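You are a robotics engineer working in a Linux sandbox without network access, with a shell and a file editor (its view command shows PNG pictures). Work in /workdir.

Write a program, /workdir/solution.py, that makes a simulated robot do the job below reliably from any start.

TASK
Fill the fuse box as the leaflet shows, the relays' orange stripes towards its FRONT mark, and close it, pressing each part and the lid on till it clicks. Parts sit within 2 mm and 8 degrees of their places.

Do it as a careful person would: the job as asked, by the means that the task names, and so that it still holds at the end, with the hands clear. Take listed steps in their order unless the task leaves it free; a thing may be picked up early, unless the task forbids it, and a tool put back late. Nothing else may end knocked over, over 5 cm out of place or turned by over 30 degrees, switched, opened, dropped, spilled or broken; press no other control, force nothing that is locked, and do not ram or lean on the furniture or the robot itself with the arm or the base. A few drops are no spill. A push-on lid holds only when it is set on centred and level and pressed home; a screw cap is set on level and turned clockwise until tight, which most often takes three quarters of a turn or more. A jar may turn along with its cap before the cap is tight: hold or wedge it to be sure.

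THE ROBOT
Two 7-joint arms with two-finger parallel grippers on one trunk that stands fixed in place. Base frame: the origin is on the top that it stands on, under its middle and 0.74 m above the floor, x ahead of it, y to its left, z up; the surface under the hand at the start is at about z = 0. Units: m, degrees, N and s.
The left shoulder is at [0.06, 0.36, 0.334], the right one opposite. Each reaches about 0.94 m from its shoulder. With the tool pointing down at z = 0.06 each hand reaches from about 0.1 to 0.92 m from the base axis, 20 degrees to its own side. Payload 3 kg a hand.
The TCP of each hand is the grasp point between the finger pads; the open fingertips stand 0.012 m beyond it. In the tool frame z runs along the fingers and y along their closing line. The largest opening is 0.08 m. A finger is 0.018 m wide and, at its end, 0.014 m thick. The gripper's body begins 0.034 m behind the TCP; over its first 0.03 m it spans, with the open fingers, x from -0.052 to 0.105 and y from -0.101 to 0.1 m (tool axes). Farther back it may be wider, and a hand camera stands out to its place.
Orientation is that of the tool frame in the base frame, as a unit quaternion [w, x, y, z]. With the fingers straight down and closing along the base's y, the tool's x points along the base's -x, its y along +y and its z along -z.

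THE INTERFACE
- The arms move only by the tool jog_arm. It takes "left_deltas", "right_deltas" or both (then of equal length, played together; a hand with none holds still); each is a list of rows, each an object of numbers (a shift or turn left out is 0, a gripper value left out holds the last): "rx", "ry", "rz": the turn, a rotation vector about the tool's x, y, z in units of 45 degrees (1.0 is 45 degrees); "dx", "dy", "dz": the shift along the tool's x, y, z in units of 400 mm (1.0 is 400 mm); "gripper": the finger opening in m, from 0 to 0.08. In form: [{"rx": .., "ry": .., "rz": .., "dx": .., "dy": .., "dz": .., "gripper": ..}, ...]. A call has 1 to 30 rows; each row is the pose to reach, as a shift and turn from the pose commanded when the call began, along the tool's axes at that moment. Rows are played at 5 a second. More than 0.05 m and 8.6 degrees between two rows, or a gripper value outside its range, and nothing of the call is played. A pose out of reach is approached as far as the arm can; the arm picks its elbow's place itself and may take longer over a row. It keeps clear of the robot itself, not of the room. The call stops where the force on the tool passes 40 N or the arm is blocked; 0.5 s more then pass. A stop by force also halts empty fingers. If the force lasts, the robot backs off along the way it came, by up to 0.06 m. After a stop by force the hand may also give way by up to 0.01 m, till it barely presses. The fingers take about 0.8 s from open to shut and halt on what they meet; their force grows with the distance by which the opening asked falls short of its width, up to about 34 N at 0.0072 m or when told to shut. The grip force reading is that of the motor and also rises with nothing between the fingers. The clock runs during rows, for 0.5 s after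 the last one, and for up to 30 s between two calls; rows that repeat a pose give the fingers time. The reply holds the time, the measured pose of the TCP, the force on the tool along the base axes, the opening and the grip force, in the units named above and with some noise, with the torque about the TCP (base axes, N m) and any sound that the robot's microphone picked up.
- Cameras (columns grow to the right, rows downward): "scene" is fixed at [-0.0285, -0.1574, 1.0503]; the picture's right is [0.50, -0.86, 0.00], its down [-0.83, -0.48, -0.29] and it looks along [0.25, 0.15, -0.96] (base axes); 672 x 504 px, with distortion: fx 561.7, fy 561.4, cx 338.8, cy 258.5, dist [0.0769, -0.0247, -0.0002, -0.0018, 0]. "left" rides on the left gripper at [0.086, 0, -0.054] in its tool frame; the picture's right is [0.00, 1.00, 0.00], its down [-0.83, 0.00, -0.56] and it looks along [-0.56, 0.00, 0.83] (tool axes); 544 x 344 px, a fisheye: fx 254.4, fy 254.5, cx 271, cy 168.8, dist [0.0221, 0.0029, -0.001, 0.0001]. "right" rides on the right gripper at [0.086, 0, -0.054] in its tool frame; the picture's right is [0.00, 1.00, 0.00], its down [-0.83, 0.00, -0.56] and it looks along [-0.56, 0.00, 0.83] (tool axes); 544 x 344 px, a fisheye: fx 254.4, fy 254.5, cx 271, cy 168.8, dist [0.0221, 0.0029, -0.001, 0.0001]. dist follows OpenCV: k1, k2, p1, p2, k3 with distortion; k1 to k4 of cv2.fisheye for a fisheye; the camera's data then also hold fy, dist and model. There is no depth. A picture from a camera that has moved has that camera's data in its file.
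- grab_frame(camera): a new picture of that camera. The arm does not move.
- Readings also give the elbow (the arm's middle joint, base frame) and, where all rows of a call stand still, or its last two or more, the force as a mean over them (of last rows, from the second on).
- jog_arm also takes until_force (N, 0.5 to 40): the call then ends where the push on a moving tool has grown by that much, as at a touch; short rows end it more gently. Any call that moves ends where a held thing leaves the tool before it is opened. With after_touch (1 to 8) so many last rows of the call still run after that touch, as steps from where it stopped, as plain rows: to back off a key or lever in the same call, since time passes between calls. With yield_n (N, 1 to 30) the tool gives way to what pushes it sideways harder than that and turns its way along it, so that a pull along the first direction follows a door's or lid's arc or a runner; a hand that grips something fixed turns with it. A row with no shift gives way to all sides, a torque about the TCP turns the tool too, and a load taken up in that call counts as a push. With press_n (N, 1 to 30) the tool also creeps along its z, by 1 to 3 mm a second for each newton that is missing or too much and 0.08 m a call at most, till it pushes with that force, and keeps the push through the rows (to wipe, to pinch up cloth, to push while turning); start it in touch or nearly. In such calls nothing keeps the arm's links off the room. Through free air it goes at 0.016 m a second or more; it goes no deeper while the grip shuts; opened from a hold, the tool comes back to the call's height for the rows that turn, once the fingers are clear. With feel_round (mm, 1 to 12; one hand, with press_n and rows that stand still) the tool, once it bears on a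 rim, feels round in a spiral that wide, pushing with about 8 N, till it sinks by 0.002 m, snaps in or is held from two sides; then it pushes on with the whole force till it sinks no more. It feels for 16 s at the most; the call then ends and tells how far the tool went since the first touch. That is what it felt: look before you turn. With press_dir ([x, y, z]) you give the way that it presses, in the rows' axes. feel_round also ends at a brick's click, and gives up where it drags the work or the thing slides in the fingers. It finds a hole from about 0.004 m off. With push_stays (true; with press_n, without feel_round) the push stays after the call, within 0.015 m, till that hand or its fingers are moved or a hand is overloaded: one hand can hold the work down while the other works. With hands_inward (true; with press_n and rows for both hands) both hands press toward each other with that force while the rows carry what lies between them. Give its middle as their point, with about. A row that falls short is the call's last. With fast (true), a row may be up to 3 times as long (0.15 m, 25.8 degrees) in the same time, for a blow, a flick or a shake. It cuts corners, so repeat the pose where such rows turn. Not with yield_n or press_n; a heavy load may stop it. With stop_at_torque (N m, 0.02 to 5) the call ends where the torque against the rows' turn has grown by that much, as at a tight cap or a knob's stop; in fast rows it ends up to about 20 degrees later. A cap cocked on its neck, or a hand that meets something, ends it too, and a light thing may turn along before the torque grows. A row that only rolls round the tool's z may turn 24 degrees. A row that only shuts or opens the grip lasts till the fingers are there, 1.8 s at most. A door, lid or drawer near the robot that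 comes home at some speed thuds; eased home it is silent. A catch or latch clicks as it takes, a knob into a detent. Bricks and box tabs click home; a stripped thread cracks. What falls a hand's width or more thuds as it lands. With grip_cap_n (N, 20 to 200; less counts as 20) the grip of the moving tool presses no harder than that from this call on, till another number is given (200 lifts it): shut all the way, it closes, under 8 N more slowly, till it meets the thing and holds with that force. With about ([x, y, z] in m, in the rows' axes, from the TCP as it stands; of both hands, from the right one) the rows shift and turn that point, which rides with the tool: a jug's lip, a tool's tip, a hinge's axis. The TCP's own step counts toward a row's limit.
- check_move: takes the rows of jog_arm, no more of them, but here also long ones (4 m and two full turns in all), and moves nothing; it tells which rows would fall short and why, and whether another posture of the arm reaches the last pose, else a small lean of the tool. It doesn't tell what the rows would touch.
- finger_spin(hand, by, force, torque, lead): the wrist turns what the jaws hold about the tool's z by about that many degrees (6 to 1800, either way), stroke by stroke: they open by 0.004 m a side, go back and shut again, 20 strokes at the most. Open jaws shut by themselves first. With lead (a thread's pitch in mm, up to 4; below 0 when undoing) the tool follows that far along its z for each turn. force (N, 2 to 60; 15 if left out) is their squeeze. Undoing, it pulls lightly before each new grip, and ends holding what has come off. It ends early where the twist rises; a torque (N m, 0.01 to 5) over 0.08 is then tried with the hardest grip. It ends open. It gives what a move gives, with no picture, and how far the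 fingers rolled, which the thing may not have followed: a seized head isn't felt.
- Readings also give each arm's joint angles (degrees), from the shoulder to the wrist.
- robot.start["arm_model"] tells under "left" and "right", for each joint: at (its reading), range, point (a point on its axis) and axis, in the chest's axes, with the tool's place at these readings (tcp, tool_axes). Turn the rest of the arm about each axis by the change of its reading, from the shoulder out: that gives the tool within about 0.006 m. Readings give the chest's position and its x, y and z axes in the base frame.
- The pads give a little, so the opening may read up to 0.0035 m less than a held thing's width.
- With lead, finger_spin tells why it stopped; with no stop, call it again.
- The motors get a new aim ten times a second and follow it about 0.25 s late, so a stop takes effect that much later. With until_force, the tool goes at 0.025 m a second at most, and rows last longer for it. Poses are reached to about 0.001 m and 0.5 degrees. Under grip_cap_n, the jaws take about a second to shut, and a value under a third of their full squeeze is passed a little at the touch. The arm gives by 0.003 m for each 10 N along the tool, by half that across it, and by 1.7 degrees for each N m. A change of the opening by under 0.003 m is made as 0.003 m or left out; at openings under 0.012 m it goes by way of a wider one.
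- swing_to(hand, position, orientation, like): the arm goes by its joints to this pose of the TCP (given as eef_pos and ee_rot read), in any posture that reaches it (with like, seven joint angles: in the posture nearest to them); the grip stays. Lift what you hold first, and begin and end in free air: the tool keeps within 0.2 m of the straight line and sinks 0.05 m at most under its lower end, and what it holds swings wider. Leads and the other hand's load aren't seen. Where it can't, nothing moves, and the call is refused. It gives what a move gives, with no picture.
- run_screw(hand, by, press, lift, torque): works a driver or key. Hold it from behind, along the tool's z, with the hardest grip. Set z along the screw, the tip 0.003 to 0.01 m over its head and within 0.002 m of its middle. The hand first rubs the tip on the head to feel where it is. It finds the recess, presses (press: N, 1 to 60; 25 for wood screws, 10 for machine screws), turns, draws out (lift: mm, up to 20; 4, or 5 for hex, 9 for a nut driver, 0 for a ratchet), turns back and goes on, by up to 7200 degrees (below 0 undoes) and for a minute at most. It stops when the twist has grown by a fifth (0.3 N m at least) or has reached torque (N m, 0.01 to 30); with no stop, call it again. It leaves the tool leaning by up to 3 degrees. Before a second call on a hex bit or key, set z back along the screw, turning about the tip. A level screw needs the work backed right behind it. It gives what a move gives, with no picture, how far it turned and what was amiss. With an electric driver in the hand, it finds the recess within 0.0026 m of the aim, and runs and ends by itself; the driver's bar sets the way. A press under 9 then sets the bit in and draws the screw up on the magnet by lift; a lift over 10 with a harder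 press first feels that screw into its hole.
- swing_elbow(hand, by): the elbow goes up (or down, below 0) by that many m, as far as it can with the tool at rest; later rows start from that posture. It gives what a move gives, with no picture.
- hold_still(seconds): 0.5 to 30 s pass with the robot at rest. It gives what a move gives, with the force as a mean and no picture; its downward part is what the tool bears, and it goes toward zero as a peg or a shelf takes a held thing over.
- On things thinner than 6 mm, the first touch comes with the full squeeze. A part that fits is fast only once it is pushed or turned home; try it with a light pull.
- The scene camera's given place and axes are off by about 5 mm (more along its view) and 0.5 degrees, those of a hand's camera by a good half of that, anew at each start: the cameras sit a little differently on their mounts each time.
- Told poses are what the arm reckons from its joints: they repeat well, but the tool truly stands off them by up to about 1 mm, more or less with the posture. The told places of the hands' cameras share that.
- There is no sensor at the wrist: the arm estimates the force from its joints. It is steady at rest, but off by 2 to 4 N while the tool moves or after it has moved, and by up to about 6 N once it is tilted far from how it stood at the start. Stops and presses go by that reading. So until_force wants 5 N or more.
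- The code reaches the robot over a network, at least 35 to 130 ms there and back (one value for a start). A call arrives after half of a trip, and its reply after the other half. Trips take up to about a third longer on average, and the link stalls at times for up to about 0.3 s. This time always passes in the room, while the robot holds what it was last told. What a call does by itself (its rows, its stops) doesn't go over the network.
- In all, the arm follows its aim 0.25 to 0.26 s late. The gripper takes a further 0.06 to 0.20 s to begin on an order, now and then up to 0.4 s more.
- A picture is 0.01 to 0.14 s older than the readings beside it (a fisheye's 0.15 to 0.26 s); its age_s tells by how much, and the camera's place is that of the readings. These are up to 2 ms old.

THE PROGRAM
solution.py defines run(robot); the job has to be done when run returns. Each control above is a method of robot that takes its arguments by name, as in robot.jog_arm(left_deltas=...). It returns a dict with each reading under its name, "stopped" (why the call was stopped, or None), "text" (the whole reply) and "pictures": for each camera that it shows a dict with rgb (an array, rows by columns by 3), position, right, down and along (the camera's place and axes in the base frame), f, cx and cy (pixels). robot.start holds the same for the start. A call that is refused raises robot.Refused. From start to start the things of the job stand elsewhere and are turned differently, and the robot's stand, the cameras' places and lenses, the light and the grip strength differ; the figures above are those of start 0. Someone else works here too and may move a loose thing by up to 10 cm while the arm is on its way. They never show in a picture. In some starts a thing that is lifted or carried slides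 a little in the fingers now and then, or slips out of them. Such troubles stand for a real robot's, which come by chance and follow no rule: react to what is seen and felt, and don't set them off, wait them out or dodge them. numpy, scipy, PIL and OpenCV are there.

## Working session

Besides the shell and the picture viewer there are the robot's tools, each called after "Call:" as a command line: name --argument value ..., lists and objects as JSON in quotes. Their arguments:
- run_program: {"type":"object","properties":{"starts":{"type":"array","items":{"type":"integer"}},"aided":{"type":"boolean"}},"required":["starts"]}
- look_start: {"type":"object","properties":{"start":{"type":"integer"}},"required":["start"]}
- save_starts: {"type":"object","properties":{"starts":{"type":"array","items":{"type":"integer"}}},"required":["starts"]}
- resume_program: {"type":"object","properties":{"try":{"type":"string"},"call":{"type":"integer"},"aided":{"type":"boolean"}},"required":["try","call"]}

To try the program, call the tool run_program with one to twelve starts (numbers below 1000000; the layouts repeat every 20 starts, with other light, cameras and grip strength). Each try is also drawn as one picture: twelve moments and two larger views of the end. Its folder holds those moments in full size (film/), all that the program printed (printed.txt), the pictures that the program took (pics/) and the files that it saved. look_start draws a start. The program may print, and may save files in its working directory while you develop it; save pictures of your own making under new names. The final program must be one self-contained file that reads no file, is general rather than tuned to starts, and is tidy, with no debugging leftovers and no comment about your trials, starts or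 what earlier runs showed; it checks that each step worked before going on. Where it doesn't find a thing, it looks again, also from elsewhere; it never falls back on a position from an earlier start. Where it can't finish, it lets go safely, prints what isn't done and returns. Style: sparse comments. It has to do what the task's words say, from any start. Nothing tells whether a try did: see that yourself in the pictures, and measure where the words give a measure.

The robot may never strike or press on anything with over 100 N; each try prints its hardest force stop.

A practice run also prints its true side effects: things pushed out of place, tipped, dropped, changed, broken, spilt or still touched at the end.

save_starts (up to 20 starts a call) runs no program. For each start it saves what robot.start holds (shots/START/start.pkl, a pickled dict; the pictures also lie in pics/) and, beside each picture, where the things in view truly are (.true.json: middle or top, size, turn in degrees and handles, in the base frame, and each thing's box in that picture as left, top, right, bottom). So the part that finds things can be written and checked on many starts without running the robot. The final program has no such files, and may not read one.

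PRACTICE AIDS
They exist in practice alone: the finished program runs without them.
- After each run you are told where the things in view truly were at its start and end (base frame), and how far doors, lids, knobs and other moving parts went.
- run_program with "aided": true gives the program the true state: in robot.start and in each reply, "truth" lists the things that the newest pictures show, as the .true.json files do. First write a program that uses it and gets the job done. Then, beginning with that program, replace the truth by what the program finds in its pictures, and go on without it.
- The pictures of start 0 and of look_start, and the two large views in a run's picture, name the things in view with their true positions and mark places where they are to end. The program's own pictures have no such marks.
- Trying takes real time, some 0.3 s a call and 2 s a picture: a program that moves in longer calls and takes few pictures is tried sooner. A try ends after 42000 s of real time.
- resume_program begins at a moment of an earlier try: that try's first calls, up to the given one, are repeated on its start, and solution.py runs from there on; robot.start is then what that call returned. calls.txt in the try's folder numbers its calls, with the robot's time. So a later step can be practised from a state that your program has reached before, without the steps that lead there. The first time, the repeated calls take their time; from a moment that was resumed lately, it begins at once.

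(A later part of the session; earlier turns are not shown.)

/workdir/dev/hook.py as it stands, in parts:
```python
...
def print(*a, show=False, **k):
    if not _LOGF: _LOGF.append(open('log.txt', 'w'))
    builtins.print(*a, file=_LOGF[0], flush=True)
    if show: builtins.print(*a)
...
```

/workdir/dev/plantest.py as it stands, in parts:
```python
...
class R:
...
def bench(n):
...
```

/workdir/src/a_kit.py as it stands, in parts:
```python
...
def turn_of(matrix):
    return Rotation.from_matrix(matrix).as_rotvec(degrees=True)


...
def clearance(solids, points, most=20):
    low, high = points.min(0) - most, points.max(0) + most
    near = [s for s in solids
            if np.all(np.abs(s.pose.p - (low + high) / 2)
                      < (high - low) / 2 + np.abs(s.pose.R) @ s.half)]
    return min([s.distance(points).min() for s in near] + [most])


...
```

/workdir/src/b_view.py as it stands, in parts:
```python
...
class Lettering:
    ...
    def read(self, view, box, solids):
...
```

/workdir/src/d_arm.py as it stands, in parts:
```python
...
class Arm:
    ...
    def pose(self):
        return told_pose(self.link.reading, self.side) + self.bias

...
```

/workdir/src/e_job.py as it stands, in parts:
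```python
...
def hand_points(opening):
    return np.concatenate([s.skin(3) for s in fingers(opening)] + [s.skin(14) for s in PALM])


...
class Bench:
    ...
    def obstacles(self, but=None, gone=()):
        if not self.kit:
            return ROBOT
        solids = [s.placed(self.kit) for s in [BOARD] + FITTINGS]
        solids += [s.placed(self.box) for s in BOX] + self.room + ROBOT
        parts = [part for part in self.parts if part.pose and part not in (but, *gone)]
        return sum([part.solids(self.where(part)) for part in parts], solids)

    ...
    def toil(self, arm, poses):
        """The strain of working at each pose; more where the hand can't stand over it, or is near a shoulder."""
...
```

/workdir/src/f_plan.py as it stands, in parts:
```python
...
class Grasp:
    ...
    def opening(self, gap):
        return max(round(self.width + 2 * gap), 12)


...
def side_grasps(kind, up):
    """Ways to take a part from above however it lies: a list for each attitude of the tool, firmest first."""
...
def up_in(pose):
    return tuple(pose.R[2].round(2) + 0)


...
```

```bash
cd /workdir; cat src/h_job.py
```

```text
# ---------------------------------------------------------------- handling the parts

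# Where a part is offered to its socket, along and across the pads.
OFFERS = ((0, 0), (1.6, 0), (-1.6, 0), (0, 1.2), (0, -1.2), (3.2, 0), (-3.2, 0))
# Tries at pressing a part home: the radius and force of a wiggle that frees it, then the push.
PRESSES = ((0, 0, 28), (2, 7, 28), (3.5, 7, 28), (2, 20, 28), (5, 7, 35), (3.5, 14, 37))


def squared(kind, held, width):
    """A part's pose in the tool's frame once the pads have centred and aligned it."""
    across = held.R[:, np.abs(held.R[1]).argmax()]
    R = Rotation.align_vectors([Y * np.sign(across[1])], [across])[0].as_matrix() @ held.R
    middle = -Z * (kind.height if width == kind.height else kind.size[2]) / 2
    return Pose((held @ middle) * (1, 0, 1) - R @ middle, R)


def turned_to(kind, pose, R):
    """The pose with its body's middle in the same place, but in another attitude."""
    return Pose(pose @ kind.body.pose.p - R @ kind.body.pose.p, R)


class Job(Stock):
    def __init__(self, robot):
        super().__init__(robot)
        self.load = None

    def hold(self, arm, part, pose, width):
        self.load, part.pose = (arm, part, squared(part.kind, arm.pose.inv @ pose, width)), None
        print("held", self.load[2].p, turn_of(self.load[2].R @ DOWN))

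    def sight_in(self, arm, part, tool, opening):
        """Come to stand over a grasp, looking at the part from the side and from above."""
        over = standing_off(tool)
        aside = [over @ Pose(shift * X) for shift in (-55, -35, 25)]
        self.travel(arm, next(compress(aside, self.strain(arm, aside, opening) < 3), over), grip=opening)
        sights = self.sights([arm.look()], part)
        if part.quality(self.where(part), sights) < -0.5:
            raise Setback(f"the {part.name} is not where it was seen")
        arm.move(over)
        arm.move(tool @ Pose(-Z * 32), 10)
        return sights + self.sights([arm.look()], part)

    def approach(self, part, plan):
        """Measure the part from over it; gives its pose and the tool's."""
        arm, pose, opening = plan.arm, self.where(part), plan.grasp.opening(plan.gap) * bool(plan.gap)
        self.take_turn(arm)
        sights = self.sight_in(arm, part, pose @ plan.grasp.tool, opening)
        print("first %.2f" % part.quality(pose, sights[:1]))
        fine = self.measure(part, pose, sights, flat=np.abs(pose.R[2]).max() > 1 - 1e-7)
        pose = turned_to(part.kind, fine, turn(Z, turn_of(fine.R @ pose.R.T)[2]) @ pose.R)
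        tool = pose @ plan.grasp.tool
        if pose.R[2, 2] > 0.95:
            pose = part.right_way_round(pose, sights)
        part.pose = self.kit.inv @ pose
        return pose, tool

    def close_on(self, arm, part, tool, width):
        for shift in (0, 1.6, -1.6):
            arm.move(tool @ Pose((shift, 0, -16)), 8)
            goal = tool @ Pose(shift * X)
            if not arm.touch(goal, 6) or arm.pose.gap(goal)[0] < 2:
                return self.squeeze(arm, part, width)
        arm.move(tool @ Pose(-Z * 30))
        raise Setback(f"the fingers met something beside the {part.name}")

    def squeeze(self, arm, part, width):
        arm.grip(0)
        if not -3.6 < arm.opening - width < 1.2:
            arm.grip(width + 8)
            raise Setback(f"the fingers did not close on the {part.name}")

    def pick(self, part, plan):
        """Take the part up; tells whether it had to be worked loose."""
        pose, tool = self.approach(part, plan)
        self.close_on(plan.arm, part, tool, plan.grasp.width)
        self.hold(plan.arm, part, pose, plan.grasp.width)
        tool = plan.arm.aim
        stuck = plan.arm.touch(tool + 12 * Z, 8)
        if stuck:
            self.work_loose(tool, plan.grasp.width)
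        return stuck

    def work_loose(self, tool, width):
        """Twist the held part to and fro under a pull too light to raise the board, taking it anew in between."""
        arm, part, held = self.load
        twists = [Pose(tool.p, turn(Z, angle) @ tool.R) for angle in (0,) * 4 + (7, 14, 7, 0, -7, -14, -7, 0) * 3]
        for _ in range(8):
            arm.press(twists, -8)
            print("twist %.1f" % arm.over(tool), arm.force)
            if arm.over(tool) > 12:
                arm.aim = Pose(arm.pose.p, tool.R)
                return
            arm.play([Pose(arm.pose.p, tool.R)] * 3, [None] + [width + 8] * 2)
            self.load, part.pose = None, self.kit.inv @ tool @ held
            arm.move(tool, 3)
            self.squeeze(arm, part, width)
            self.hold(arm, part, tool @ held, width)
        self.let_go(tool @ held)
        raise Setback(f"the {part.name} is stuck")

    def carry(self, pose):
        """Bring the held part to a pose."""
        arm, part, held = self.load
        self.travel(arm, pose @ held.inv, part.solids(held))
        if arm.opening < 2:
            raise Slipped(f"the {part.name} slipped out of the fingers")

    def let_go(self, pose, rises=(4, 11, 18, 18)):
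        arm, part, _ = self.load
        eased, opening = Pose(arm.pose.p, arm.aim.R), max(arm.opening + 7, 13)
        arm.play([eased + rise * Z for rise in (0, 0, 0, *rises)], [None] * 2 + [opening] * (1 + len(rises)))
        self.load, part.pose = None, self.kit.inv @ pose

    def lower(self, pose):
        arm, _, held = self.load
        self.carry(pose + 12 * Z)
        arm.touch(pose @ held.inv + -9 * Z)

    def set_down(self, pose):
        self.lower(pose)
        self.let_go(pose)

    def parking(self, attitude, tools):
        """A free place on the board for the held part where its hand easily takes these poses on it."""
        arm, part, _ = self.load
        if part is self.lid:
            rests = [self.kit @ LID_REST @ Pose(R=turn(Z, yaw)) for yaw in (0, 180)]
            return min(rests, key=lambda rest: (rest @ tools[0]).gap(arm.pose)[1])
        poses, costs = zip(*self.free_poses(part, attitude, self.obstacles()))
        poses = [self.kit @ pose for pose in poses]
        costs += sum(self.strain(arm, [pose @ tool + 10 * Z for pose in poses], 40) for tool in tools)
        if np.isinf(costs).all():
            raise Setback(f"no place to put the {part.name} down")
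        return poses[np.argmin(costs + np.array([(pose @ tools[0]).gap(arm.pose)[1] / 600 for pose in poses]))]

    def regrip(self):
        """Stand the held part on the board and take it anew, upright and at a known depth."""
        arm, part, held = self.load
        grasp = self.fitting_grasp(part, arm, held.inv)[1]
        pose = self.parking(Pose(), [held.inv, grasp.tool])
        self.lower(pose)
        print("regrip touch %.1f" % arm.over(pose @ held.inv))
        pose += (arm.pose @ held.p - pose.p) * (1, 1, 0)
        self.let_go(pose, rises=[0])
        arm.move(pose @ grasp.tool, 3)
        self.squeeze(arm, part, grasp.width)
        self.hold(arm, part, pose, grasp.width)
        with suppress(Setback):
            pose = self.measure(part, pose, self.sights([arm.look()], part), flat=True)
            self.hold(arm, part, pose, grasp.width)
        arm.move(arm.aim + 18 * Z, 6)

    def drag(self, part, plan):
        arm, shift = plan.arm, self.kit.R @ (plan.goal.p - part.pose.p)
        _, tool = self.approach(part, plan)
        arm.move(tool + 16 * Z, 8)
        arm.touch(tool + -3 * Z)
        if arm.over(tool) < 2.5 and arm.rest_on(tool) < 2.5:
            arm.touch(arm.aim + shift, 7)
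        part.pose += self.kit.R.T @ (arm.pose.p - tool.p) * (1, 1, 0)
        arm.move(arm.aim + 20 * Z)
        self.check_box()
        self.search(part)

    def hand_over(self, plan):
        giver, part, held = self.load
        taker, opening = self.other(giver), plan.taking.opening(4)
        tool = plan.meeting @ plan.grasp.tool
        self.travel(giver, tool @ Pose(-100 * Z), part.solids(held))
        self.travel(taker, plan.meeting @ plan.taking.tool @ Pose(-RUN_UP * Z), grip=opening)
        giver.move(tool)
        pose, views = giver.pose @ held, []
        for offset in ((-55, 0, -50), (0, 0, -32)):
            taker.move(pose @ plan.taking.tool @ Pose(offset))
            views.append(taker.look())
        hand = [solid.placed(giver.pose, "grey") for solid in fingers(giver.opening) + PALM]
        sights = self.sights(views, part, hand)
        with suppress(Setback):
            fine = self.measure(part, pose, sights, least=0)
            pose = fine if pose.gap(fine)[1] > 4 else turned_to(part.kind, fine, pose.R)
        self.close_on(taker, part, pose @ plan.taking.tool, plan.taking.width)
        self.hold(taker, part, part.right_way_round(pose, sights), plan.taking.width)
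        giver.grip(plan.grasp.opening(3))
        giver.move(giver.aim @ Pose(-15 * Z), 8)
        giver.move(giver.aim @ Pose(-110 * Z))
        self.take_turn(taker)

    def line_up(self):
        """Bring the held part over its socket and find the box anew from there; gives the part's goal."""
        arm, part, held = self.load
        strain, place = self.socket_option(part, arm, Grasp(held.inv + 2 * Z, arm.opening + 1))
        if strain > 4:
            raise Setback(f"the {part.name} does not go in the way it is held")
        self.carry(self.box @ place + (part.depth + 8) * Z)
        view = arm.look()
        hiding = self.obstacles() + part.solids(view.tool @ held)[:1 if part.kind is LID else None]
        box, count = self.lettering.fit(view, self.box, hiding)
        print("insert", part.name, arm.side, "labels", count, box.p - self.box.p, box.p - self.kit.p, turn_of(box.R @ self.kit.R.T))
        if count < 4:
            raise Setback("the box is not where it was")
        self.box = levelled(box)
        self.follow_slide(view)
        return self.box @ place

    def follow_slide(self, view):
        """Allow for how far the held part is seen to have slid down between the pads."""
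        arm, part, held = self.load
        pose, sights, drops = view.tool @ held, self.sights([view], part), np.arange(-2, 6, 0.25)[:, None] * Z
        rough = drops[part.rate(pose.p - drops, np.tile(pose.R, (len(drops), 1, 1)), sights).argmax()]
        slide = (pose.p - part.snap(pose + -rough, sights, (0.02, 0.02, 1, 0.02, 0.02, 0.02)).p)[2]
        print("slide %.1f" % slide)
        self.load = arm, part, held + -max(slide - 0.5, 0) * view.tool.R[2]

    def offer(self, goal):
        """Lower the held part with a light push, also a little aside; gives the tool's goal where it goes in."""
        arm, part, held = self.load
        home, heights = goal @ held.inv, []
        across = home.R[:, 1] * (1, 1, 0)
        for along_pads, across_pads in OFFERS:
            spot = home + along_pads * np.cross(Z, across) + across_pads * across
            arm.move(spot + (part.depth + 3 + 3 * bool(heights)) * Z)
            heights.append(arm.rest_on(spot))
            print("offer", (along_pads, across_pads), "%.1f" % heights[-1])
            if heights[-1] < max(part.kind.entry + 0.4, heights[0] - 1.8):
                return spot
        arm.move(home + (part.depth + 8) * Z)

    def insert(self):
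        """Set the held part into its socket, let go of it, and press it home."""
        arm, part, _ = self.load
        home = self.offer(goal := self.line_up())
        if not home and part.kind is not LID:
            self.regrip()
            home = self.offer(goal := self.line_up())
        if not home:
            raise Setback(f"the {part.name} does not find its socket")
        stuck = max(arm.over(home) - 1, 2)
        arm.press([home] * 6, 20)
        print("pressed %.1f" % arm.over(home), self.link.clicked)
        if arm.over(home) > stuck:
            arm.wiggle(home, 14, 1.6)
            arm.press([home] * 4, 21)
        self.let_go(goal + max(arm.over(home), 0) * Z)
        self.press_home(arm, part, goal, arm.aim.R)

    def press_home(self, arm, part, goal, R):
        """Press on the part with the closed fingertips till it clicks."""
        top, log = fingertips_on(goal.p, R), []
        arm.grip(0)
        arm.move(top + arm.over(top) * Z)
        if arm.rest_on(top) < part.kind.entry + 0.3 or self.link.clicked:
            log.append("f%.1f" % arm.over(top))
            for radius, light, force in PRESSES:
                if radius:
                    arm.wiggle(top, light, radius)
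                arm.push(top, force)
                log.append("t%.1f%s" % (arm.over(top), "*" * self.link.clicked))
                if self.link.clicked and arm.over(top) < 0.8:
                    break
        part.pose = self.kit.inv @ goal + arm.over(top) * Z
        part.home, self.link.clicked = self.link.clicked or abs(arm.over(top)) < 0.4, False
        print("RESULT", part.name, arm.side, *log, "e%.1f" % arm.over(top), "HOME" if part.home else "FAILED")
        arm.move(top + (arm.over(top) + 14) * Z)
        if not part.home:
            raise Setback(f"the {part.name} did not click home")

    def press_again(self, part):
        """Where the part already stands in its socket, press it home; tells whether it did stand there."""
        for goal in [self.box @ place for place in part.places]:
            off = self.where(part).p - goal.p
            if norm(off[:2]) < 2 and off[2] < part.kind.entry - 0.5 and goal.gap(self.where(part))[1] < 7:
                tops = [fingertips_on(goal.p + 18 * Z, goal.R @ grasp.tool.R)
                        for lean in LEANS for grasp in top_grasps(part.kind, part.kind.bite, lean)]
                strain = np.array([self.strain(arm, tops, 0) for arm in self.arms]) + np.linspace(0, 1, len(tops))
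                arm, top = self.arms[strain.min(1).argmin()], tops[strain.min(0).argmin()]
                self.take_turn(arm)
                self.travel(arm, top, grip=0)
                self.press_home(arm, part, goal, top.R)
        return part.home

    def plan(self, part, now, later):
        plan = self.plan_aside(part, now, later) or self.plan_drag(part, now)
        if not plan:
            raise Setback(f"no way to take the {part.name}")
        return plan

    def advance(self, part, plan):
        print("PLAN", part.name, plan.action, plan.arm.side, "%.1f" % plan.cost)
        part.tried.append((plan.arm, plan.grasp))
        if plan.action == "drag":
            return self.drag(part, plan)
        loosened = self.pick(part, plan)
        if plan.action == "aside":
            return self.set_down(self.kit @ plan.goal)
        if plan.action == "pass":
            self.hand_over(plan)
        if plan.action == "pass" or loosened:
            self.regrip()
        self.insert()

    def come_clear(self):
        """Draw back after a setback and put down what is held."""
        for arm in self.arms:
            arm.aim = arm.pose
            if arm.pose.gap(arm.home)[0] > 10:
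                with suppress(Setback):
                    arm.move(arm.aim @ Pose(-30 * Z), 8)
        if self.load:
            arm, _, held = self.load
            self.take_turn(arm)
            self.set_down(self.parking(Pose(R=DOWN) @ held, [held.inv]))

    def persist(self, part, step):
        """Repeat a step for a part until it reports success, recovering from setbacks."""
        trouble = None if part.pose else "unseen"
        for _ in range(10):
            try:
                if trouble:
                    self.come_clear()
                    self.check_box()
                    self.search(part)
                    trouble = None
                if step(part):
                    return
            except Setback as setback:
                trouble = setback
                if self.load and (isinstance(setback, Slipped) or self.load[0].opening < 2):
                    (arm, _, held), self.load = self.load, None
                    part.pose = self.kit.inv @ laid_flat(part.kind, arm.pose @ held, self.floors(part))
                print("SETBACK", setback, show=True)
        raise Setback(f"the {part.name} could not be fitted ({trouble})")

    def make_room(self, part):
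        """Move a lying part that could not be taken once the box fills up."""
        filled, now = [FILLED_BOX.placed(self.box)], self.obstacles(but=part)
        later = self.obstacles(but=part, gone=self.parts[:self.parts.index(part)]) + filled
        if part.pose.R[2, 2] > 0.95 or self.plan_fitting(part, part.pose, later) or self.plan_aside(part, later, later):
            return True
        self.advance(part, self.plan(part, now, now + filled))

    def fit(self, part):
        if not part.home and not self.press_again(part):
            solids = self.obstacles(but=part)
            self.advance(part, self.plan_fitting(part, part.pose, solids) or self.plan(part, solids, solids))
        return part.home

    def withdraw(self):
        """Leave what is still held on the nearest support below, and take both hands clear."""
        if self.load:
            arm, _, held = self.load
            arm.aim = arm.pose
            arm.touch(arm.aim + -arm.aim.p[2] * Z)
            self.let_go(arm.pose @ held)
        for arm in sorted(self.arms, key=lambda arm: arm.pose.p[2]):
            self.travel(arm, arm.home)


def run(robot):
    job = Job(robot)
    try:
        job.register()
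        job.survey()
        for part in job.parts:
            job.persist(part, job.make_room)
        for part in job.parts:
            job.persist(part, job.fit)
    except Setback as setback:
        print(f"Stopped: {setback}. Not fitted:", ", ".join(part.name for part in job.parts if not part.home), show=True)
        with suppress(Setback):
            job.come_clear()
    with suppress(Setback):
        job.withdraw()
```

```bash
cd /workdir; cat src/a_kit.py src/g_find.py
```

```text
"""Fill the fuse box as its leaflet shows and close it. Lengths are in mm."""
import time
from contextlib import suppress
from dataclasses import dataclass, replace
from functools import cache, cached_property
from itertools import compress, islice, product

import cv2
import numpy as np
from scipy.optimize import least_squares
from scipy.spatial.transform import Rotation


class Setback(Exception):
    """A step did not work and has to be tried again."""


class Slipped(Setback):
    """What was held has left the fingers."""


# ---------------------------------------------------------------- geometry

X, Y, Z = np.eye(3)


def turn(axis, degrees):
    return Rotation.from_rotvec(np.multiply(axis, degrees), degrees=True).as_matrix()


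def turn_of(matrix):
    return Rotation.from_matrix(matrix).as_rotvec(degrees=True)


def norm(v):
    return np.linalg.norm(v, axis=-1)


def grid(*axes):
    return np.stack(np.meshgrid(*axes, indexing="ij"), -1).astype(float)


class Pose:
    def __init__(self, p=(0, 0, 0), R=np.eye(3)):
        self.p, self.R = np.array(p, float), R

    def __matmul__(self, other):
        if isinstance(other, Pose):
            return Pose(self @ other.p, self.R @ other.R)
        return np.asarray(other) @ self.R.T + self.p

    def __add__(self, shift):
        return Pose(self.p + shift, self.R)

    @property
    def inv(self):
        return Pose(-self.p @ self.R, self.R.T)

    def nudged(self, v):
        """Shifted and turned by six numbers in its own axes."""
        return self @ Pose(v[:3], turn(v[3:6], 1))

    def towards(self, other, share):
        spin = turn(turn_of(self.R.T @ other.R), share)
        return Pose(self.p + share * (other.p - self.p), self.R @ spin)

    def gap(self, other):
        return norm(other.p - self.p), norm(turn_of(self.R.T @ other.R))


class Solid:
    """A cuboid. Without a colour it may look like anything."""

    def __init__(self, pose, size, colour=None):
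        self.pose, self.half, self.colour = pose, np.array(size, float) / 2, colour

    @classmethod
    def between(cls, low, high, colour=None):
        return cls(Pose(np.add(low, high) / 2), np.abs(np.subtract(high, low)), colour)

    @classmethod
    def standing(cls, x, y, length, width, foot, top, colour=None):
        return cls(Pose((x, y, (foot + top) / 2)), (length, width, top - foot), colour)

    def placed(self, frame, colour=None):
        return Solid(frame @ self.pose, 2 * self.half, colour or self.colour)

    def corners(self):
        return self.pose @ (grid(*[(-1, 1)] * 3).reshape(-1, 3) * self.half)

    def skin(self, spacing):
        counts = np.ceil(2 * self.half / spacing).astype(int) + 1
        unit = grid(*[np.linspace(-1, 1, n) for n in counts]).reshape(-1, 3)
        return self.pose @ (unit[np.abs(unit).max(1) == 1] * self.half)

    def dots(self, spacing):
        """Evenly scattered surface points, each with its normal and its share of the area."""
        rows = []
        for normal in np.r_[np.eye(3), -np.eye(3)]:
            area = 4 * self.half[normal == 0].prod()
            count = np.arange(max(1, round(area / spacing ** 2))) + 0.5
            unit = np.tile(normal, (len(count), 1))
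            unit[:, normal == 0] = 2 * np.c_[count / len(count), count * 0.618034 % 1] - 1
            rows += [np.r_[self.pose @ (u * self.half), normal, area / len(count)] for u in unit]
        return np.array(rows)

    def distance(self, points):
        out = np.abs(self.pose.inv @ points) - self.half
        return norm(np.maximum(out, 0)) + np.minimum(out.max(-1), 0)

    def entry(self, origin, rays):
        """How far each ray runs before it enters; inf where it misses."""
        start, way = self.pose.inv @ origin, rays @ self.pose.R + 1e-12
        a, b = (-self.half - start) / way, (self.half - start) / way
        near, far = np.minimum(a, b).max(-1), np.maximum(a, b).min(-1)
        return np.where((near < far) & (near > 0), near, np.inf)


class Post(Solid):
    """An upright cylinder, for keeping clear of."""

    def distance(self, points):
        return norm((points - self.pose.p)[..., :2]) - self.half[0]


def first_hit(solids, origin, rays):
    return np.min([s.entry(origin, rays) for s in solids] + [np.full(rays.shape[:-1], np.inf)], 0)


def clearance(solids, points, most=20):
    low, high = points.min(0) - most, points.max(0) + most
    near = [s for s in solids
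            if np.all(np.abs(s.pose.p - (low + high) / 2)
                      < (high - low) / 2 + np.abs(s.pose.R) @ s.half)]
    return min([s.distance(points).min() for s in near] + [most])


# ---------------------------------------------------------------- the kit
# Kit frame: origin on the table under the box's middle, FRONT towards -x.

BOARD_TOP, BOX_TOP = 12, 50
BOX_SIZE = (121, 216)
LABEL_ROWS = (
    (18.8, (86.1, 42.2, -2.0, -37.6, -66.0, -93.9), (11, 9.5, 14.5, 9, 14, 11)),
    (-17.3, (86.5, 43.5, 0.6, -42.9, -86.0), (10, 10, 10, 10, 10)),
    (-57.3, (94.5, 67.5, 40.9, 13.7, -13.5, -40.2, -67.9, -94.5), (10, 10, 7.5, 10, 10, 10, 11, 10)),
)
LABELS = np.array([(x, y, BOX_TOP) for x, ys, _ in LABEL_ROWS for y in ys])
LABEL_REACH = np.concatenate([row[2] for row in LABEL_ROWS])

BOARD = Solid.standing(71, 0, 297, 547, 0, BOARD_TOP, "board")
BOX = [Solid.standing(0, 0, 129, 223, BOARD_TOP, 43.5, "box"),
       Solid.standing(0, 0, *BOX_SIZE, 43.5, BOX_TOP, "box")]
CRADLE = ([Solid.standing(0, y, 60, 8, BOARD_TOP, 26, "white") for y in (-117, 117)]
          + [Solid.standing(x, y, 8, 30, BOARD_TOP, 26, "white") for x in (-70, 70) for y in (-83.5, 83.5)])
PRINT = [Solid.standing(x, y, 8, 2 * reach + 2, BOX_TOP, BOX_TOP + 0.1, "white")
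         for (x, y, _), reach in zip(LABELS, LABEL_REACH)]
FILLED_BOX = Solid.standing(0, 0, *BOX_SIZE, BOARD_TOP, 64)
LEAFLET = Solid(Pose((240, 0, 0), turn(Y, 30.5)) @ Pose((10, 0, 155)), (20, 520, 320))
ROOM = [Solid.between((-500, -900, -200), (500, 900, 0), "wood"),
        Solid.between((430, -900, 0), (630, 900, 900)),
        Solid.between((-500, -815, 0), (500, -615, 900)), LEAFLET]


# ---------------------------------------------------------------- taking stock

ZONES = ((10, -215), (150, -205), (42, 200))
LID_REST = Pose((155, 0, 52))


class Stock(Planner):
    """Keeps track of where each part lies."""

    def __init__(self, robot):
        super().__init__(robot)
        self.parts = leaflet_plan()
        self.lid = self.parts[-1]

    def floors(self, part):
        floors = [BOARD] + [Solid.standing(*holder.pose.p[:2], 10, 10, 0, floor) for _, holder, floor in HOLDERS]
        shell = self.lid.solids(self.where(self.lid))[1:] if self.lid.pose and part is not self.lid else []
        return [s.placed(self.kit) for s in floors] + [s.placed(self.box) for s in BOX] + shell

    def sights(self, views, part, more=()):
        things = self.obstacles(but=part) + [s.placed(self.box) for s in PRINT] + list(more)
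        return [Sight(view, things) for view in views]

    def views_from(self, choices):
        """A picture for each list of poses, where an arm can take one of them."""
        shots, views = list(filter(None, map(self.easiest, choices))), []
        busy = max(self.arms, key=lambda arm: arm.pose.gap(arm.home)[0])
        for arm, pose in sorted(shots, key=lambda shot: shot[0] is not busy):
            with suppress(Setback):
                views.append(self.look_from(arm, pose))
        return views

    def views_around(self, spots, height=120):
        """Pictures of each spot from as many of four sides as the arms can reach."""
        shifts = ((0, 0, 0), (50, 0, 0), (50, 60, 0), (50, -60, 0), (100, 0, 0))
        return self.views_from([self.upright(x, y, height, side + yaw) @ Pose(shift)
                                for shift in shifts for yaw in (0, 30, -30)]
                               for x, y in spots for side in (-90, 0, 90, 180))

    def check_box(self):
        """Look from above for where the box and the board are now."""
        for yaw in (0, 90, -90, 180):
            for view in self.views_from([[self.upright(20, 0, 180, yaw)]]):
                for guess in (self.box, find_box(view)):
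                    box, count = fit_labels(view, guess, leeway=(8, 8, 1, 0.1, 0.1, 2))
                    print("box", count, box.p - self.box.p, box.p - self.kit.p)
                    if count > 6:
                        self.box = levelled(box)
                        return self.follow_board(view)

    def follow_board(self, view):
        sights = self.sights([view], None)
        starts = [self.box] + [self.kit] * int(self.kit.gap(self.box)[0] < 4)
        fits = [snap(FITTINGS, start, sights, (2, 2, 0.02, 0.02, 0.02, 1)) for start in starts]
        print("board", [(round(s), (self.kit.inv @ k).p) for s, k in fits])
        self.kit = levelled(max(fits, key=lambda fit: fit[0])[1])

    def survey(self):
        """Find the parts that stand in the holders, then those that lie about."""
        self.lid.pose = LID_REST
        views = self.views_around(ZONES)
        sights, guesses = self.sights(views, None), []
        for kind, holder, floor in HOLDERS:
            pose = Pose((*holder.pose.p[:2], floor + kind.height))
            near = nearest(sights, self.kit @ pose.p)
            guesses += [(part.quality(self.kit @ pose, near), part, pose) for part in self.parts if part.kind is kind]
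        for quality, part, pose in sorted(guesses, key=lambda guess: -guess[0]):
            if quality > -0.3 and not part.pose and all(other.pose is not pose for other in self.parts):
                part.pose = pose
        for part in self.parts:
            if not part.pose:
                self.find(part, views, (40, 0), (210, 380))

    def find(self, part, views, middle, reach):
        """Search the pictures for the part within a reach of a point of the kit's plan."""
        sights, floors, found = self.sights(views, part), self.floors(part), []
        for spot in likely_spots(part, sights, floors, self.kit @ (*middle, 0), reach):
            if near := nearest(sights, spot + 8 * Z):
                score, pose = resting_poses(part, near, floors, spot)[0]
                if part.quality(pose, near) > 0.25:
                    found.append((score, part.snap(pose, near, (1, 1, 1, 2, 2, 2))))
        part.pose = self.at_rest(part, max(found, key=lambda f: f[0])[1]) if found else None
        print("find", part.name, len(views), [round(f[0]) for f in found], part.pose and (part.pose.p, part.pose.R[:, 2], part.pose.R[:, 0]))
        return bool(found)

    def at_rest(self, part, pose):
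        """A measured pose in the kit's frame; what lies nearly flat lies quite flat."""
        flat = laid_flat(part.kind, pose, self.floors(part))
        off, skew = pose.gap(flat)
        return self.kit.inv @ (flat if off < 2.5 and skew < 6 else pose)

    def confirm(self, part, pose, views, least):
        with suppress(Setback):
            part.pose = self.at_rest(part, self.measure(part, pose, self.sights(views, part), least=least))
            return True

    def search(self, part):
        """Look for a part round where it was last, then all over the table."""
        if part.pose:
            pose, last = self.kit @ part.pose, (part.pose @ part.kind.body.pose.p)[:2]
            views = self.views_around([last])
            if (self.confirm(part, pose, views, 0.45) or self.find(part, views, last, (110, 110))
                    or self.confirm(part, pose, views, 0.15)):
                return
        wide = self.views_around([(60, -190), (60, 190), (20, 0)], 230)
        for spot in likely_spots(part, self.sights(wide, part), self.floors(part), self.kit @ (40, 0, 0), (300, 480)):
            spot = (self.kit.inv @ spot)[:2]
            if self.find(part, self.views_around([spot]), spot, (50, 50)):
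                return
        raise Setback(f"the {part.name} is nowhere to be seen")

    def measure(self, part, pose, sights, flat=False, least=0.1):
        """The part's exact pose from close pictures, given one that is nearly right; flat, it keeps its height."""
        if not sights:
            raise Setback(f"no picture shows the {part.name}")
        middle, free = part.kind.body.pose.p, np.where(flat, (1, 1, 0.02, 0.02, 0.02, 1), 1)
        rough = part.fit(pose, sights, ROOM[:1], free * (1.5, 1.5, 0.7, 1, 1, 3), 2)[1]
        near = rough if pose.gap(rough)[1] > 6 else pose + (rough @ middle - pose @ middle)
        fine = part.snap(near, sights, (free.reshape(2, 3) @ pose.R ** 2).ravel() * (1, 1, 1, 2, 2, 2))
        quality = part.quality(fine, sights)
        print("measure", part.name, "flat" * int(flat), "q%.2f" % quality, "rough", (rough.p - pose.p).round(1), turn_of(rough.R @ pose.R.T).round(1), "fine", (fine.p - pose.p).round(1), turn_of(fine.R @ pose.R.T).round(1))
        off, skew = pose.gap(fine)
        if quality < least or off > 6 or skew > (12 if flat else 25):
            raise Setback(f"the {part.name} is not where it was seen")
        return fine
```

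```bash
cd /workdir; cat src/d_arm.py; cat dev/hook.py; cat build.sh; cat dev/edit.py
```

```text
# ---------------------------------------------------------------- the arms

GIVE, SPRAWL = 0.33, 0.1  # mm per newton that a pressing hand yields upwards, and away from its shoulder


class Chain:
    """Kinematics of one arm, for many poses at once."""
    REST = np.radians([0, -10, 0, 135, 0, 55, 0])
    MARGIN = np.radians([[25, 20, 25, 45, 25, 45, 35], [25, 20, 25, 16, 25, 25, 35]])

    def __init__(self, start, side):
        model = start["arm_model"][side]
        chest = Pose(np.multiply(start["chest position"], 1000), np.transpose(start["chest axes"]))
        self.zero, self.limits = np.radians(model["at"]), np.radians(model["range"]).T
        self.points = chest @ np.multiply(model["point"], 1000)
        self.axes = np.array(model["axis"]) @ chest.R.T
        self.tool = told_pose(start, side)

    def forward(self, q):
        R, t = np.tile(np.eye(3), (len(q), 1, 1)), np.zeros((len(q), 3))
        points, axes = [], []
        for point, axis, angle in zip(self.points, self.axes, (q - self.zero).T):
            points.append(R @ point + t)
            axes.append(R @ axis)
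            R = R @ Rotation.from_rotvec(angle[:, None] * axis).as_matrix()
            t = points[-1] - R @ point
        return R @ self.tool.p + t, R @ self.tool.R, np.stack(points, 1), np.stack(axes, 1)

    def crowding(self, q):
        low, high = self.limits[0] + self.MARGIN[0], self.limits[1] - self.MARGIN[1]
        return np.minimum(q - low, 0) / self.MARGIN[0] + np.maximum(q - high, 0) / self.MARGIN[1]

    def solve(self, poses):
        """Elbow-up joint angles for each pose and their strain, inf where out of reach."""
        p, R = np.array([g.p for g in poses]), np.array([g.R for g in poses])
        q = np.tile(self.REST, (len(poses), 1))
        wrist = p + WRIST * R[:, :, 2] - self.points[0]
        q[:, 0] = np.arctan2(wrist[:, 1], wrist[:, 0]) * self.axes[0, 2]
        rest = self.forward(q)[1].transpose(0, 2, 1) @ R
        q[:, 6] = (np.arctan2(rest[:, 1, 0] - rest[:, 0, 1], rest[:, 0, 0] + rest[:, 1, 1])
                   * (self.axes[6] @ self.tool.R[:, 2]))
        roll = self.limits[:, 6].mean()
        for count in range(45):
            at, facing, points, axes = self.forward(q)
            spin = Rotation.from_matrix(R @ facing.transpose(0, 2, 1)).as_rotvec()
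            error = np.c_[p - at, 300 * spin][..., None]
            J = np.concatenate([np.cross(axes, at[:, None] - points), 300 * axes], 2)
            inverse = J @ np.linalg.inv(J.transpose(0, 2, 1) @ J + 100 * np.eye(6))
            ease = (-0.25 * self.crowding(q) - q * (0, 0, 0.3, 0, 0.06, 0, 0))[..., None] * (count < 38)
            step = (ease + inverse @ (error - J.transpose(0, 2, 1) @ ease))[..., 0]
            q += step / np.maximum(np.abs(step).max(1, keepdims=True) / 0.35, 1)
            q[:, :6] = np.clip(q[:, :6], *self.limits[:, :6])
            q[:, 6] = (q[:, 6] - roll + np.pi) % (2 * np.pi) + roll - np.pi
        crowding = np.abs(self.crowding(q))
        strain = (crowding ** 2).sum(1) + 0.3 * q[:, 2] ** 2
        return q, np.where((norm(error[..., 0]) < 1) & (crowding.max(1) < 0.8), strain, np.inf)


def told_pose(reading, side):
    w, *xyz = reading[side + "_ee_rot"]
    return Pose(np.multiply(reading[side + "_eef_pos"], 1000), Rotation.from_quat([*xyz, w]).as_matrix())


def along(path, pace):
    """Poses a row apart on a chain of poses, easing into and out of a long way."""
    ends = np.cumsum([0] + [max(np.divide(a.gap(b), (pace, 7))) + 1e-6 for a, b in zip(path, path[1:])])
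    count = int(ends[-1]) + 1
    shares = np.linspace(0, 1, count + 1)[1:]
    if count > 1 and (pace > 20 or path[0].gap(path[-1])[1] > 15):
        shares = np.r_[0.3 / count, np.linspace(0, 1, count + 2)[1:-1], 1 - 0.2 / count, 1]
    spots = np.interp(shares * ends[-1], ends, range(len(path))) * (1 - 1e-9)
    return [path[int(spot)].towards(path[int(spot) + 1], spot % 1) for spot in spots]


class Link:
    """The robot with its newest readings, and whether a click has been heard."""

    def __init__(self, robot):
        self.robot, self.reading, self.clicked = robot, robot.start, False

    def call(self, name, **arguments):
        try:
            reply = getattr(self.robot, name)(**arguments)
        except self.robot.Refused as refusal:
            raise Setback(f"{name} was refused: {refusal}") from None
        if "left_eef_pos" in reply:
            self.reading = reply
        heard = [line for line in reply["text"].splitlines() if line.startswith("heard")]
        self.clicked |= any("snap" in line or "click" in line for line in heard)
        if "left the tool" in (reply.get("stopped") or ""):
            raise Slipped("a part slipped out of the fingers")
        return reply


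class Arm:
    """One arm. Its poses are in the common frame: the told pose plus a calibrated bias."""

    def __init__(self, link, side):
        self.link, self.side = link, side
        self.chain = Chain(link.reading, side)
        self.bias, self.mount, self.gains = np.zeros(3), CAMERA, 1
        self.aim = self.pose
        self.home = Pose((535, self.chain.points[0, 1], 430), DOWN)

    def read(self, name):
        return np.array(self.link.reading[f"{self.side}_{name}"])

    @property
    def pose(self):
        return told_pose(self.link.reading, self.side) + self.bias

    @property
    def opening(self):
        return 1000 * float(self.read("gripper_width"))

    @property
    def joints(self):
        return np.radians(self.read("joint angles"))

    @property
    def force(self):
        return self.read("wrist_force")

    def shift_bias(self, shift):
        self.bias, self.aim = self.bias + shift, self.aim + shift

    def rows(self, poses, grip=None):
        rows, last = [], 0
        for pose, opening in zip(poses, np.broadcast_to(grip, len(poses))):
            step = self.aim.inv @ pose
            spin = turn_of(step.R)
            last = spin if norm(spin - last) < 180 else spin - 360 * spin / norm(spin)
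            rows.append(dict(zip(("dx", "dy", "dz", "rx", "ry", "rz"), np.r_[step.p / 400, last / 45].tolist())))
            if opening is not None:
                rows[-1]["gripper"] = float(np.clip(opening, 0, 80)) / 1000
        return rows

    def play(self, poses, grip=None, **options):
        """Play one row for each pose; tells whether the call was stopped."""
        reply = self.link.call("jog_arm", **{self.side + "_deltas": self.rows(poses, grip)}, **options)
        off, skew = self.pose.gap(poses[-1])
        adrift = (off > 2.2 or skew > 1.2) and norm(self.force) < 5
        self.aim = self.pose if reply["stopped"] or adrift else poses[-1]
        return bool(reply["stopped"])

    def move(self, goal, pace=35, grip=None, via=()):
        """Go through free air."""
        for path in (via, ()):
            poses = along([self.aim, *path, goal], pace) + [goal]
            for first in range(0, len(poses), 30):
                if self.play(poses[first:first + 30], grip):
                    raise Setback(f"the {self.side} hand was stopped on its way")
            off, skew = self.pose.gap(goal)
            if off < 2.2 and skew < 1.2:
                return
        if off > 4 or skew > 2:
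            raise Setback(f"the {self.side} hand fell short")

    def reaches(self, poses):
        reply = self.link.call("check_move", **{self.side + "_deltas": self.rows(poses)})
        return "fall short" not in reply["text"]

    def raise_elbow(self, slack=55):
        """Bring the elbow back up if it has drifted sideways."""
        upright = self.chain.forward(self.chain.solve([self.aim])[0])[2][0, 3]
        if norm(self.chain.forward(self.joints[None])[2][0, 3] - upright) > slack:
            self.link.call("swing_elbow", hand=self.side, by=0.3)

    def grip(self, opening):
        self.play([self.aim] * 2, opening)

    def touch(self, goal, force=5):
        """Creep towards a pose; tells whether something was met."""
        return self.play(along([self.aim, goal], max(1.5, self.aim.gap(goal)[0] / 25)), until_force=force)

    def over(self, pose):
        return (self.pose.p - pose.p)[2]

    def braced(self, pose, force):
        """What to aim at in the plane so that the hand stays over the pose while it pushes."""
        outwards = (self.aim.p - self.chain.points[0]) * (1, 1, 0)
        return pose + -SPRAWL * max(force - 4, 0) * outwards / norm(outwards) + (self.aim.p - pose.p) * Z

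    def push(self, pose, force):
        """Push down on a spot; harder than a press can, by aiming as deep as the arm gives under that force."""
        if force <= 30:
            return self.press([pose] * 6, force)
        goal = self.braced(pose, force) + (self.pose.p - self.aim.p - GIVE * force) * Z
        self.play(along([self.aim, goal], 1) + [goal] * 2)

    def press(self, poses, force):
        """Push straight down with a force, or pull with a negative one, while following the poses in the plane."""
        poses = [self.braced(pose, force) for pose in poses]
        self.link.call("jog_arm", **{self.side + "_deltas": self.rows(poses)},
                       press_n=abs(force), press_dir=(-np.sign(force) * Z @ self.aim.R).tolist())
        self.aim = poses[-1] + (self.pose.p - poses[-1].p - GIVE * force) * Z

    def rest_on(self, spot):
        """Sink over a spot until something bears a light push; gives the height there."""
        for _ in range(3):
            self.press([spot] * int(np.clip(self.over(spot) / 2.5 + 4, 4, 20)), 7.5)
            if self.force[2] > 5:
                break
        return self.over(spot)

    def wiggle(self, spot, force, radius):
        """Press while going round in a small circle."""
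        self.press([spot + radius * turn(Z, angle) @ X for angle in range(0, 540, 45)] + [spot] * 3, force)

    def look(self):
        time.sleep(0.4)  # the picture lags behind the readings
        picture = self.link.call("grab_frame", camera=self.side)["pictures"][self.side]
        axes = Rotation.from_matrix(np.transpose([picture[k] for k in ("right", "down", "along")]))
        return View(picture, Pose(self.pose.p, axes.as_matrix() @ CAMERA.R.T), self.mount, self.opening, self.gains)


import pickle, time, traceback, builtins
_LOGF = []
def print(*a, show=False, **k):
    if not _LOGF: _LOGF.append(open('log.txt', 'w'))
    builtins.print(*a, file=_LOGF[0], flush=True)
    if show: builtins.print(*a)
np.set_printoptions(precision=2, suppress=True, linewidth=200)
LOG = dict(views=[], notes=[])
_call, _look = Link.call, Arm.look
TRUTH = {}
NCALL = [0]
def call(self, name, **kw):
    try:
        r = _call(self, name, **kw)
    except Setback as e:
        NCALL[0] += 1; print('  REFUSED', e); raise
    NCALL[0] += 1
    if name == 'grab_frame': TRUTH['last'] = r.get('truth')
    elif name == 'check_move':
        if 'short' in r['text']: print('  check', r['text'][:130])
    else:
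        hs = [h for h in ('left', 'right') if h + '_deltas' in kw or kw.get('hand') == h]
        for h in hs:
            P = told_pose(r, h)
            heard = [l for l in r['text'].split('\n') if l.startswith('heard')]
            print('  %d %.0fs %s %s%s p%s r%s F%s w%.1f J%s %s %s' % (NCALL[0], r['time_s'], h[0], name[:3], len(kw.get(h + '_deltas', ())), P.p.round(1), turn_of(P.R @ DOWN.T).round(1),
                  np.round(r[h + '_wrist_force']).astype(int), r[h + '_gripper_width'] * 1e3, np.round(r[h + '_joint angles']).astype(int), (r['stopped'] or '')[:110], heard or ''))
    return r
def look(self):
    v = _look(self)
    v.index = len(LOG['views'])
    LOG['views'].append(dict(side=self.side, tool=(v.tool.p, v.tool.R), bias=self.bias.copy(), mount=(self.mount.p, self.mount.R), gains=self.gains, opening=v.opening, truth=TRUTH['last'], call=NCALL[0]))
    print('  %d view %d' % (NCALL[0], v.index))
    return v
Link.call, Arm.look = call, look
_register = Bench.register
def register(self):
    LOG['job'] = None
    _register(self)
    LOG['kit'] = (self.kit.p, self.kit.R)
    LOG['arms'] = {a.side: (a.bias, a.mount.p, a.mount.R) for a in self.arms}
    LOG['first'] = len(LOG['views'])
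    print('kit', self.kit.p, turn_of(self.kit.R), [(a.gains, a.bias, a.mount.p, turn_of((CAMERA.inv @ a.mount).R)) for a in self.arms])
Bench.register = register
def _pk(P): return P and (P.p, P.R)
def checkpoint(job, tag):
    LOG.setdefault('states', []).append(dict(tag=tag, call=NCALL[0], kit=_pk(job.kit), box=_pk(job.box), gains=[a.gains for a in job.arms], clicked=job.link.clicked, room=_pk(job.room[0].pose @ ROOM[0].pose.inv), start=START[0],
        parts=[(_pk(p.pose), p.home) for p in job.parts], arms=[(a.bias.copy(), _pk(a.mount), _pk(a.aim)) for a in job.arms],
        load=job.load and (job.arms.index(job.load[0]), job.parts.index(job.load[1]), _pk(job.load[2]))))
    LOG['looks'] = job.lettering.looks
    print('CHECK', len(LOG['states']) - 1, tag, 'call', NCALL[0])
    pickle.dump(LOG, open('log.pkl', 'wb'))
START = [None]
_init = Job.__init__
JOB = []
def init(self, robot):
    JOB.append(self)
    S = globals().get('STATE')
    if not S:
        START[0] = {k: v for k, v in robot.start.items() if k not in ('pictures', 'truth')}
        return _init(self, robot)
    class R: start = S['start']
    START[0] = S['start']; NCALL[0] = S['call']
    _init(self, R); self.link.robot = robot
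    self.link.reading = robot.start if 'left_eef_pos' in robot.start else robot.hold_still(seconds=0.5)
    self.kit = Pose(*S['kit']); self.room = [s.placed(Pose(*S['room'])) for s in ROOM]
    self.box = Pose(*S['box']); self.lettering.looks = S['looks'].astype(np.float32); self.link.clicked = S['clicked']
    for p, (P, h) in zip(self.parts, S['parts']): p.pose, p.home = P and Pose(*P), h
    for a, (b, m, aim) in zip(self.arms, S['arms']): a.bias, a.mount, a.aim = b, Pose(*m), Pose(*aim)
    for a, g in zip(self.arms, S.get('gains', (1, 1))): a.gains = g
    if S['load']: self.load = (self.arms[S['load'][0]], self.parts[S['load'][1]], Pose(*S['load'][2]))
    LOG['kit'] = S['kit']; LOG['first'] = 0
    for a in self.arms: a.home += (S['room'][0][0] + 315 - a.home.p[0]) * X
    self.register = lambda: None
    if S['tag'] != 'survey': self.survey = lambda: None
Job.__init__ = init
def _wrap(name):
    f = getattr(Job, name)
    def g(self, *a, **k):
        checkpoint(self, ' '.join([name] + [x.name for x in a if isinstance(x, Part)]))
        return f(self, *a, **k)
    setattr(Job, name, g)
for _n in ('survey', 'advance', 'hand_over', 'regrip', 'insert', 'search'): _wrap(_n)
_run = run
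def run(robot):
    t = time.time(); c = time.process_time()
    try:
        _run(robot)
        j = JOB[0]
        if 'truth' in robot.start and j.lid.home:
            for yaw in (90, 60):
                if j.views_from([[j.upright(0, 180, 130, yaw)]]):
                    print('LID', [(e['centre'], e['tilt'], e.get('foot_top_z')) for e in TRUTH['last'] if 'lid' in e['name']], j.box.p, show=True)
                    break
    except Exception:
        print(''.join(l for l in traceback.format_exc().splitlines(True) if '~~' not in l and '^^' not in l)[-420:], show=True)
    finally:
        pickle.dump(LOG, open('log.pkl', 'wb')); print('real %.0f cpu %.0f views %d' % (time.time() - t, time.process_time() - c, len(LOG['views'])), show=True)
#!/bin/bash
# build.sh [extra dev files...] : sources + extras + logging hook ; build.sh final : sources only
cd /workdir
if [ "$1" = final ]; then cat src/*.py > solution.py; else cat src/*.py "$@" dev/hook.py > solution.py; fi
python -c "import ast;ast.parse(open('solution.py').read())"
def edit(p,*pairs):
    p='/workdir/'+p; s=open(p).read()
    for a,b in pairs:
        if isinstance(a,tuple):
            i=s.index(a[0]); k=s.index(a[1],i) if a[1] else len(s); s=s[:i]+b+s[k:]
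        else:
            assert s.count(a)==1,(p,a,s.count(a)); s=s.replace(a,b)
    open(p,'w').write(s)
```

```bash
cd /workdir; cat dev/load.py | head -40; cat > dev/x.py <<'EOF'
__name__='x'
exec(open('/workdir/dev/plantest.py').read())
b=bench(19)
print('kit',b.kit.p,turn_of(b.kit.R))
for p in b.parts:
    if p.pose.R[2,2]<0.9: print(p.name,p.pose.p,(b.kit@p.pose@p.kind.body.pose.p),p.pose.R.round(2).tolist())
part=[p for p in b.parts if p.pose.R[2,2]<0.9 and 'red' in p.name][0]
solids=b.obstacles(but=part)
sg=side_grasps(part.kind, up_in(part.pose))
for i,alike in enumerate(sg):
    if not alike: print(i,'none'); continue
    g=alike[0]
    t=b.kit@part.pose@g.tool
    row=[]
    for dx in (0,10,24,34,50,70,100):
        tt=t+dx*X
        row.append('%s/%s/%.1f'%(*['%.1f'%b.toil(a,[tt])[0] for a in b.arms],clearance(solids,tt@hand_points(g.opening(3)),5)))
    print(i,'w',g.width,'yaw%d tilt%d'%(np.degrees(np.arctan2(-t.R[1,0],-t.R[0,0])),np.degrees(np.arccos(-t.R[2,2]-1e-9))),(t.R[:,2]).round(2),' '.join(row))
EOF
python dev/x.py
```

```text
import pickle, json, glob, os, re, sys, time
import numpy as np, cv2
np.set_printoptions(precision=2, suppress=True, linewidth=200)
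for _f in sorted(glob.glob('/workdir/src/*.py')): exec(compile(open(_f).read(), _f, 'exec'))
def load(run, final=True):
    d = '/workdir/runs/' + run
    L = pickle.load(open(d + '/log.pkl', 'rb'))
    fs = [f for f in sorted(glob.glob(d + '/pics/*.png'), key=lambda f: int(os.path.basename(f).split('_')[0])) if not os.path.basename(f).startswith('000') and 'scene' not in f]
    vs = []
    for f, e in zip(fs, L['views']):
        j = json.load(open(f[:-4] + '.json')); j['rgb'] = cv2.imread(f)[..., ::-1].copy()
        tool, mount = Pose(*e['tool']), Pose(*e['mount'])
        if final and 'arms' in L:
            b, mp, mR = L['arms'][e['side']]
            tool, mount = tool + (b - e['bias']), Pose(mp, mR)
        v = View(j, tool, mount, e['opening'], e.get('gains', 1)); v.side = e['side']; v.truth = e['truth']; v.file = f; v.index = len(vs); v.entry = e
        vs.append(v)
    if 'gains' not in L['views'][0] and L.get('first'):
        for side in ('left', 'right'):
            g = white_balance([v for v in vs[1:L['first']] if v.side == side], Pose(*L['kit']))
            for v in vs:
                if v.side == side: v.rgb = np.float32(v.rgb * g)
    return L, vs
def tile(ims, cols):
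    h = max(i.shape[0] for i in ims); w = max(i.shape[1] for i in ims)
    ims = [np.pad(i, ((0, h - i.shape[0] + 2), (0, w - i.shape[1] + 2), (0, 0))) for i in ims]
    ims += [ims[0] * 0] * (-len(ims) % cols)
    return np.vstack([np.hstack(ims[i:i + cols]) for i in range(0, len(ims), cols)])
def save(im, name='/workdir/v.png'): cv2.imwrite(name, np.clip(im, 0, 255).astype(np.uint8)[..., ::-1])
def crop(v, P, half=24, sc=5, solids=(), dots=()):
    """Perspective crop about a 3D point, half = mm."""
    d = P - v.pose.p; dist = norm(d); a = d / dist
    r = np.cross(v.pose.R[:, 1], a); r /= norm(r); dn = np.cross(a, r)
    n = int(2 * half * sc); g = (np.arange(n) - (n - 1) / 2) / sc
    pts = P + g[None, :, None] * r + g[:, None, None] * dn
    px = v.project(pts).astype(np.float32)
    im = cv2.remap(np.ascontiguousarray(v.rgb), px[..., 0], px[..., 1], cv2.INTER_CUBIC)
    def to(Q):
        q = Q - v.pose.p; q = q * (dist / (q @ a))[..., None]
        return np.stack([q @ r, q @ dn], -1) * sc + (n - 1) / 2
kit [ 255.68 -110.27    0.  ] [ 0.    0.   -0.02]
red blade fuse [ -30.6  -300.67    2.5 ] [ 228.41 -415.85    2.5 ] [[0.82, -0.0, -0.57], [0.57, -0.0, 0.82], [0.0, -1.0, 0.0]]
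blue blade fuse [   1.96 -238.89   14.5 ] [ 252.41 -346.06   14.5 ] [[-0.52, 0.0, 0.86], [-0.86, 0.0, -0.52], [0.0, -1.0, 0.0]]
0 w 19.0 yaw-55 tilt0 [-0. -0. -1.] inf/inf/-18.6 inf/inf/-8.7 inf/inf/0.8 inf/inf/0.8 inf/inf/0.8 inf/inf/0.8 inf/inf/0.8
1 w 19.0 yaw-55 tilt15 [-0.15  0.21 -0.97] inf/inf/-12.4 inf/inf/-2.4 inf/inf/0.8 inf/inf/0.8 2.6/inf/0.8 2.4/inf/0.8 0.2/inf/0.8
2 w 19.0 yaw-55 tilt15 [ 0.15 -0.21 -0.97] inf/inf/-26.9 inf/inf/-20.0 inf/inf/-9.7 inf/inf/-1.8 inf/inf/0.8 inf/0.7/0.7 2.2/0.0/-2.0
3 none
4 none
5 w 19.0 yaw124 tilt0 [-0. -0. -1.] inf/inf/0.8 inf/inf/0.8 inf/inf/0.8 inf/inf/0.8 inf/inf/0.8 inf/inf/0.8 inf/inf/0.8
6 w 19.0 yaw124 tilt15 [-0.15  0.21 -0.97] inf/inf/0.8 inf/inf/0.8 inf/inf/0.8 inf/inf/0.8 inf/inf/0.8 2.5/inf/0.8 0.2/inf/0.8
7 w 19.0 yaw124 tilt15 [ 0.15 -0.21 -0.97] inf/inf/-26.7 inf/inf/-20.0 inf/inf/-9.7 inf/inf/-1.8 inf/inf/0.8 inf/0.7/0.8 2.0/0.0/0.8
8 none
9 none
10 w 19.0 yaw34 tilt0 [-0. -0. -1.] inf/inf/-15.3 inf/inf/-5.4 inf/inf/0.8 inf/inf/0.8 inf/inf/0.8 inf/inf/0.8 inf/inf/0.8
11 w 19.0 yaw34 tilt15 [-0.21 -0.15 -0.97] inf/inf/-6.7 inf/inf/0.8 inf/0.3/0.8 inf/0.2/0.8 2.5/0.3/0.8 2.4/inf/0.8 0.2/inf/0.8
12 w 19.0 yaw34 tilt15 [ 0.21  0.15 -0.97] inf/inf/-42.3 inf/inf/-32.6 inf/inf/-18.9 inf/inf/-9.0 inf/inf/0.8 inf/inf/0.8 2.0/inf/0.8
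13 none
14 none
15 w 19.0 yaw-145 tilt0 [-0. -0. -1.] inf/inf/-15.3 inf/inf/-5.4 inf/inf/0.8 inf/inf/0.8 inf/inf/0.8 inf/inf/0.8 2.8/inf/0.8
16 w 19.0 yaw-145 tilt15 [-0.21 -0.15 -0.97] inf/inf/-6.7 inf/0.5/-1.0 inf/0.2/-1.0 inf/0.0/0.8 2.5/0.1/-0.2 2.4/inf/-0.8 2.2/inf/-2.5
17 w 19.0 yaw-145 tilt15 [ 0.21  0.15 -0.97] inf/inf/-42.3 inf/inf/-32.6 inf/inf/-18.9 inf/inf/-9.0 inf/inf/0.8 inf/inf/0.8 2.0/inf/0.8
18 none
19 none
```

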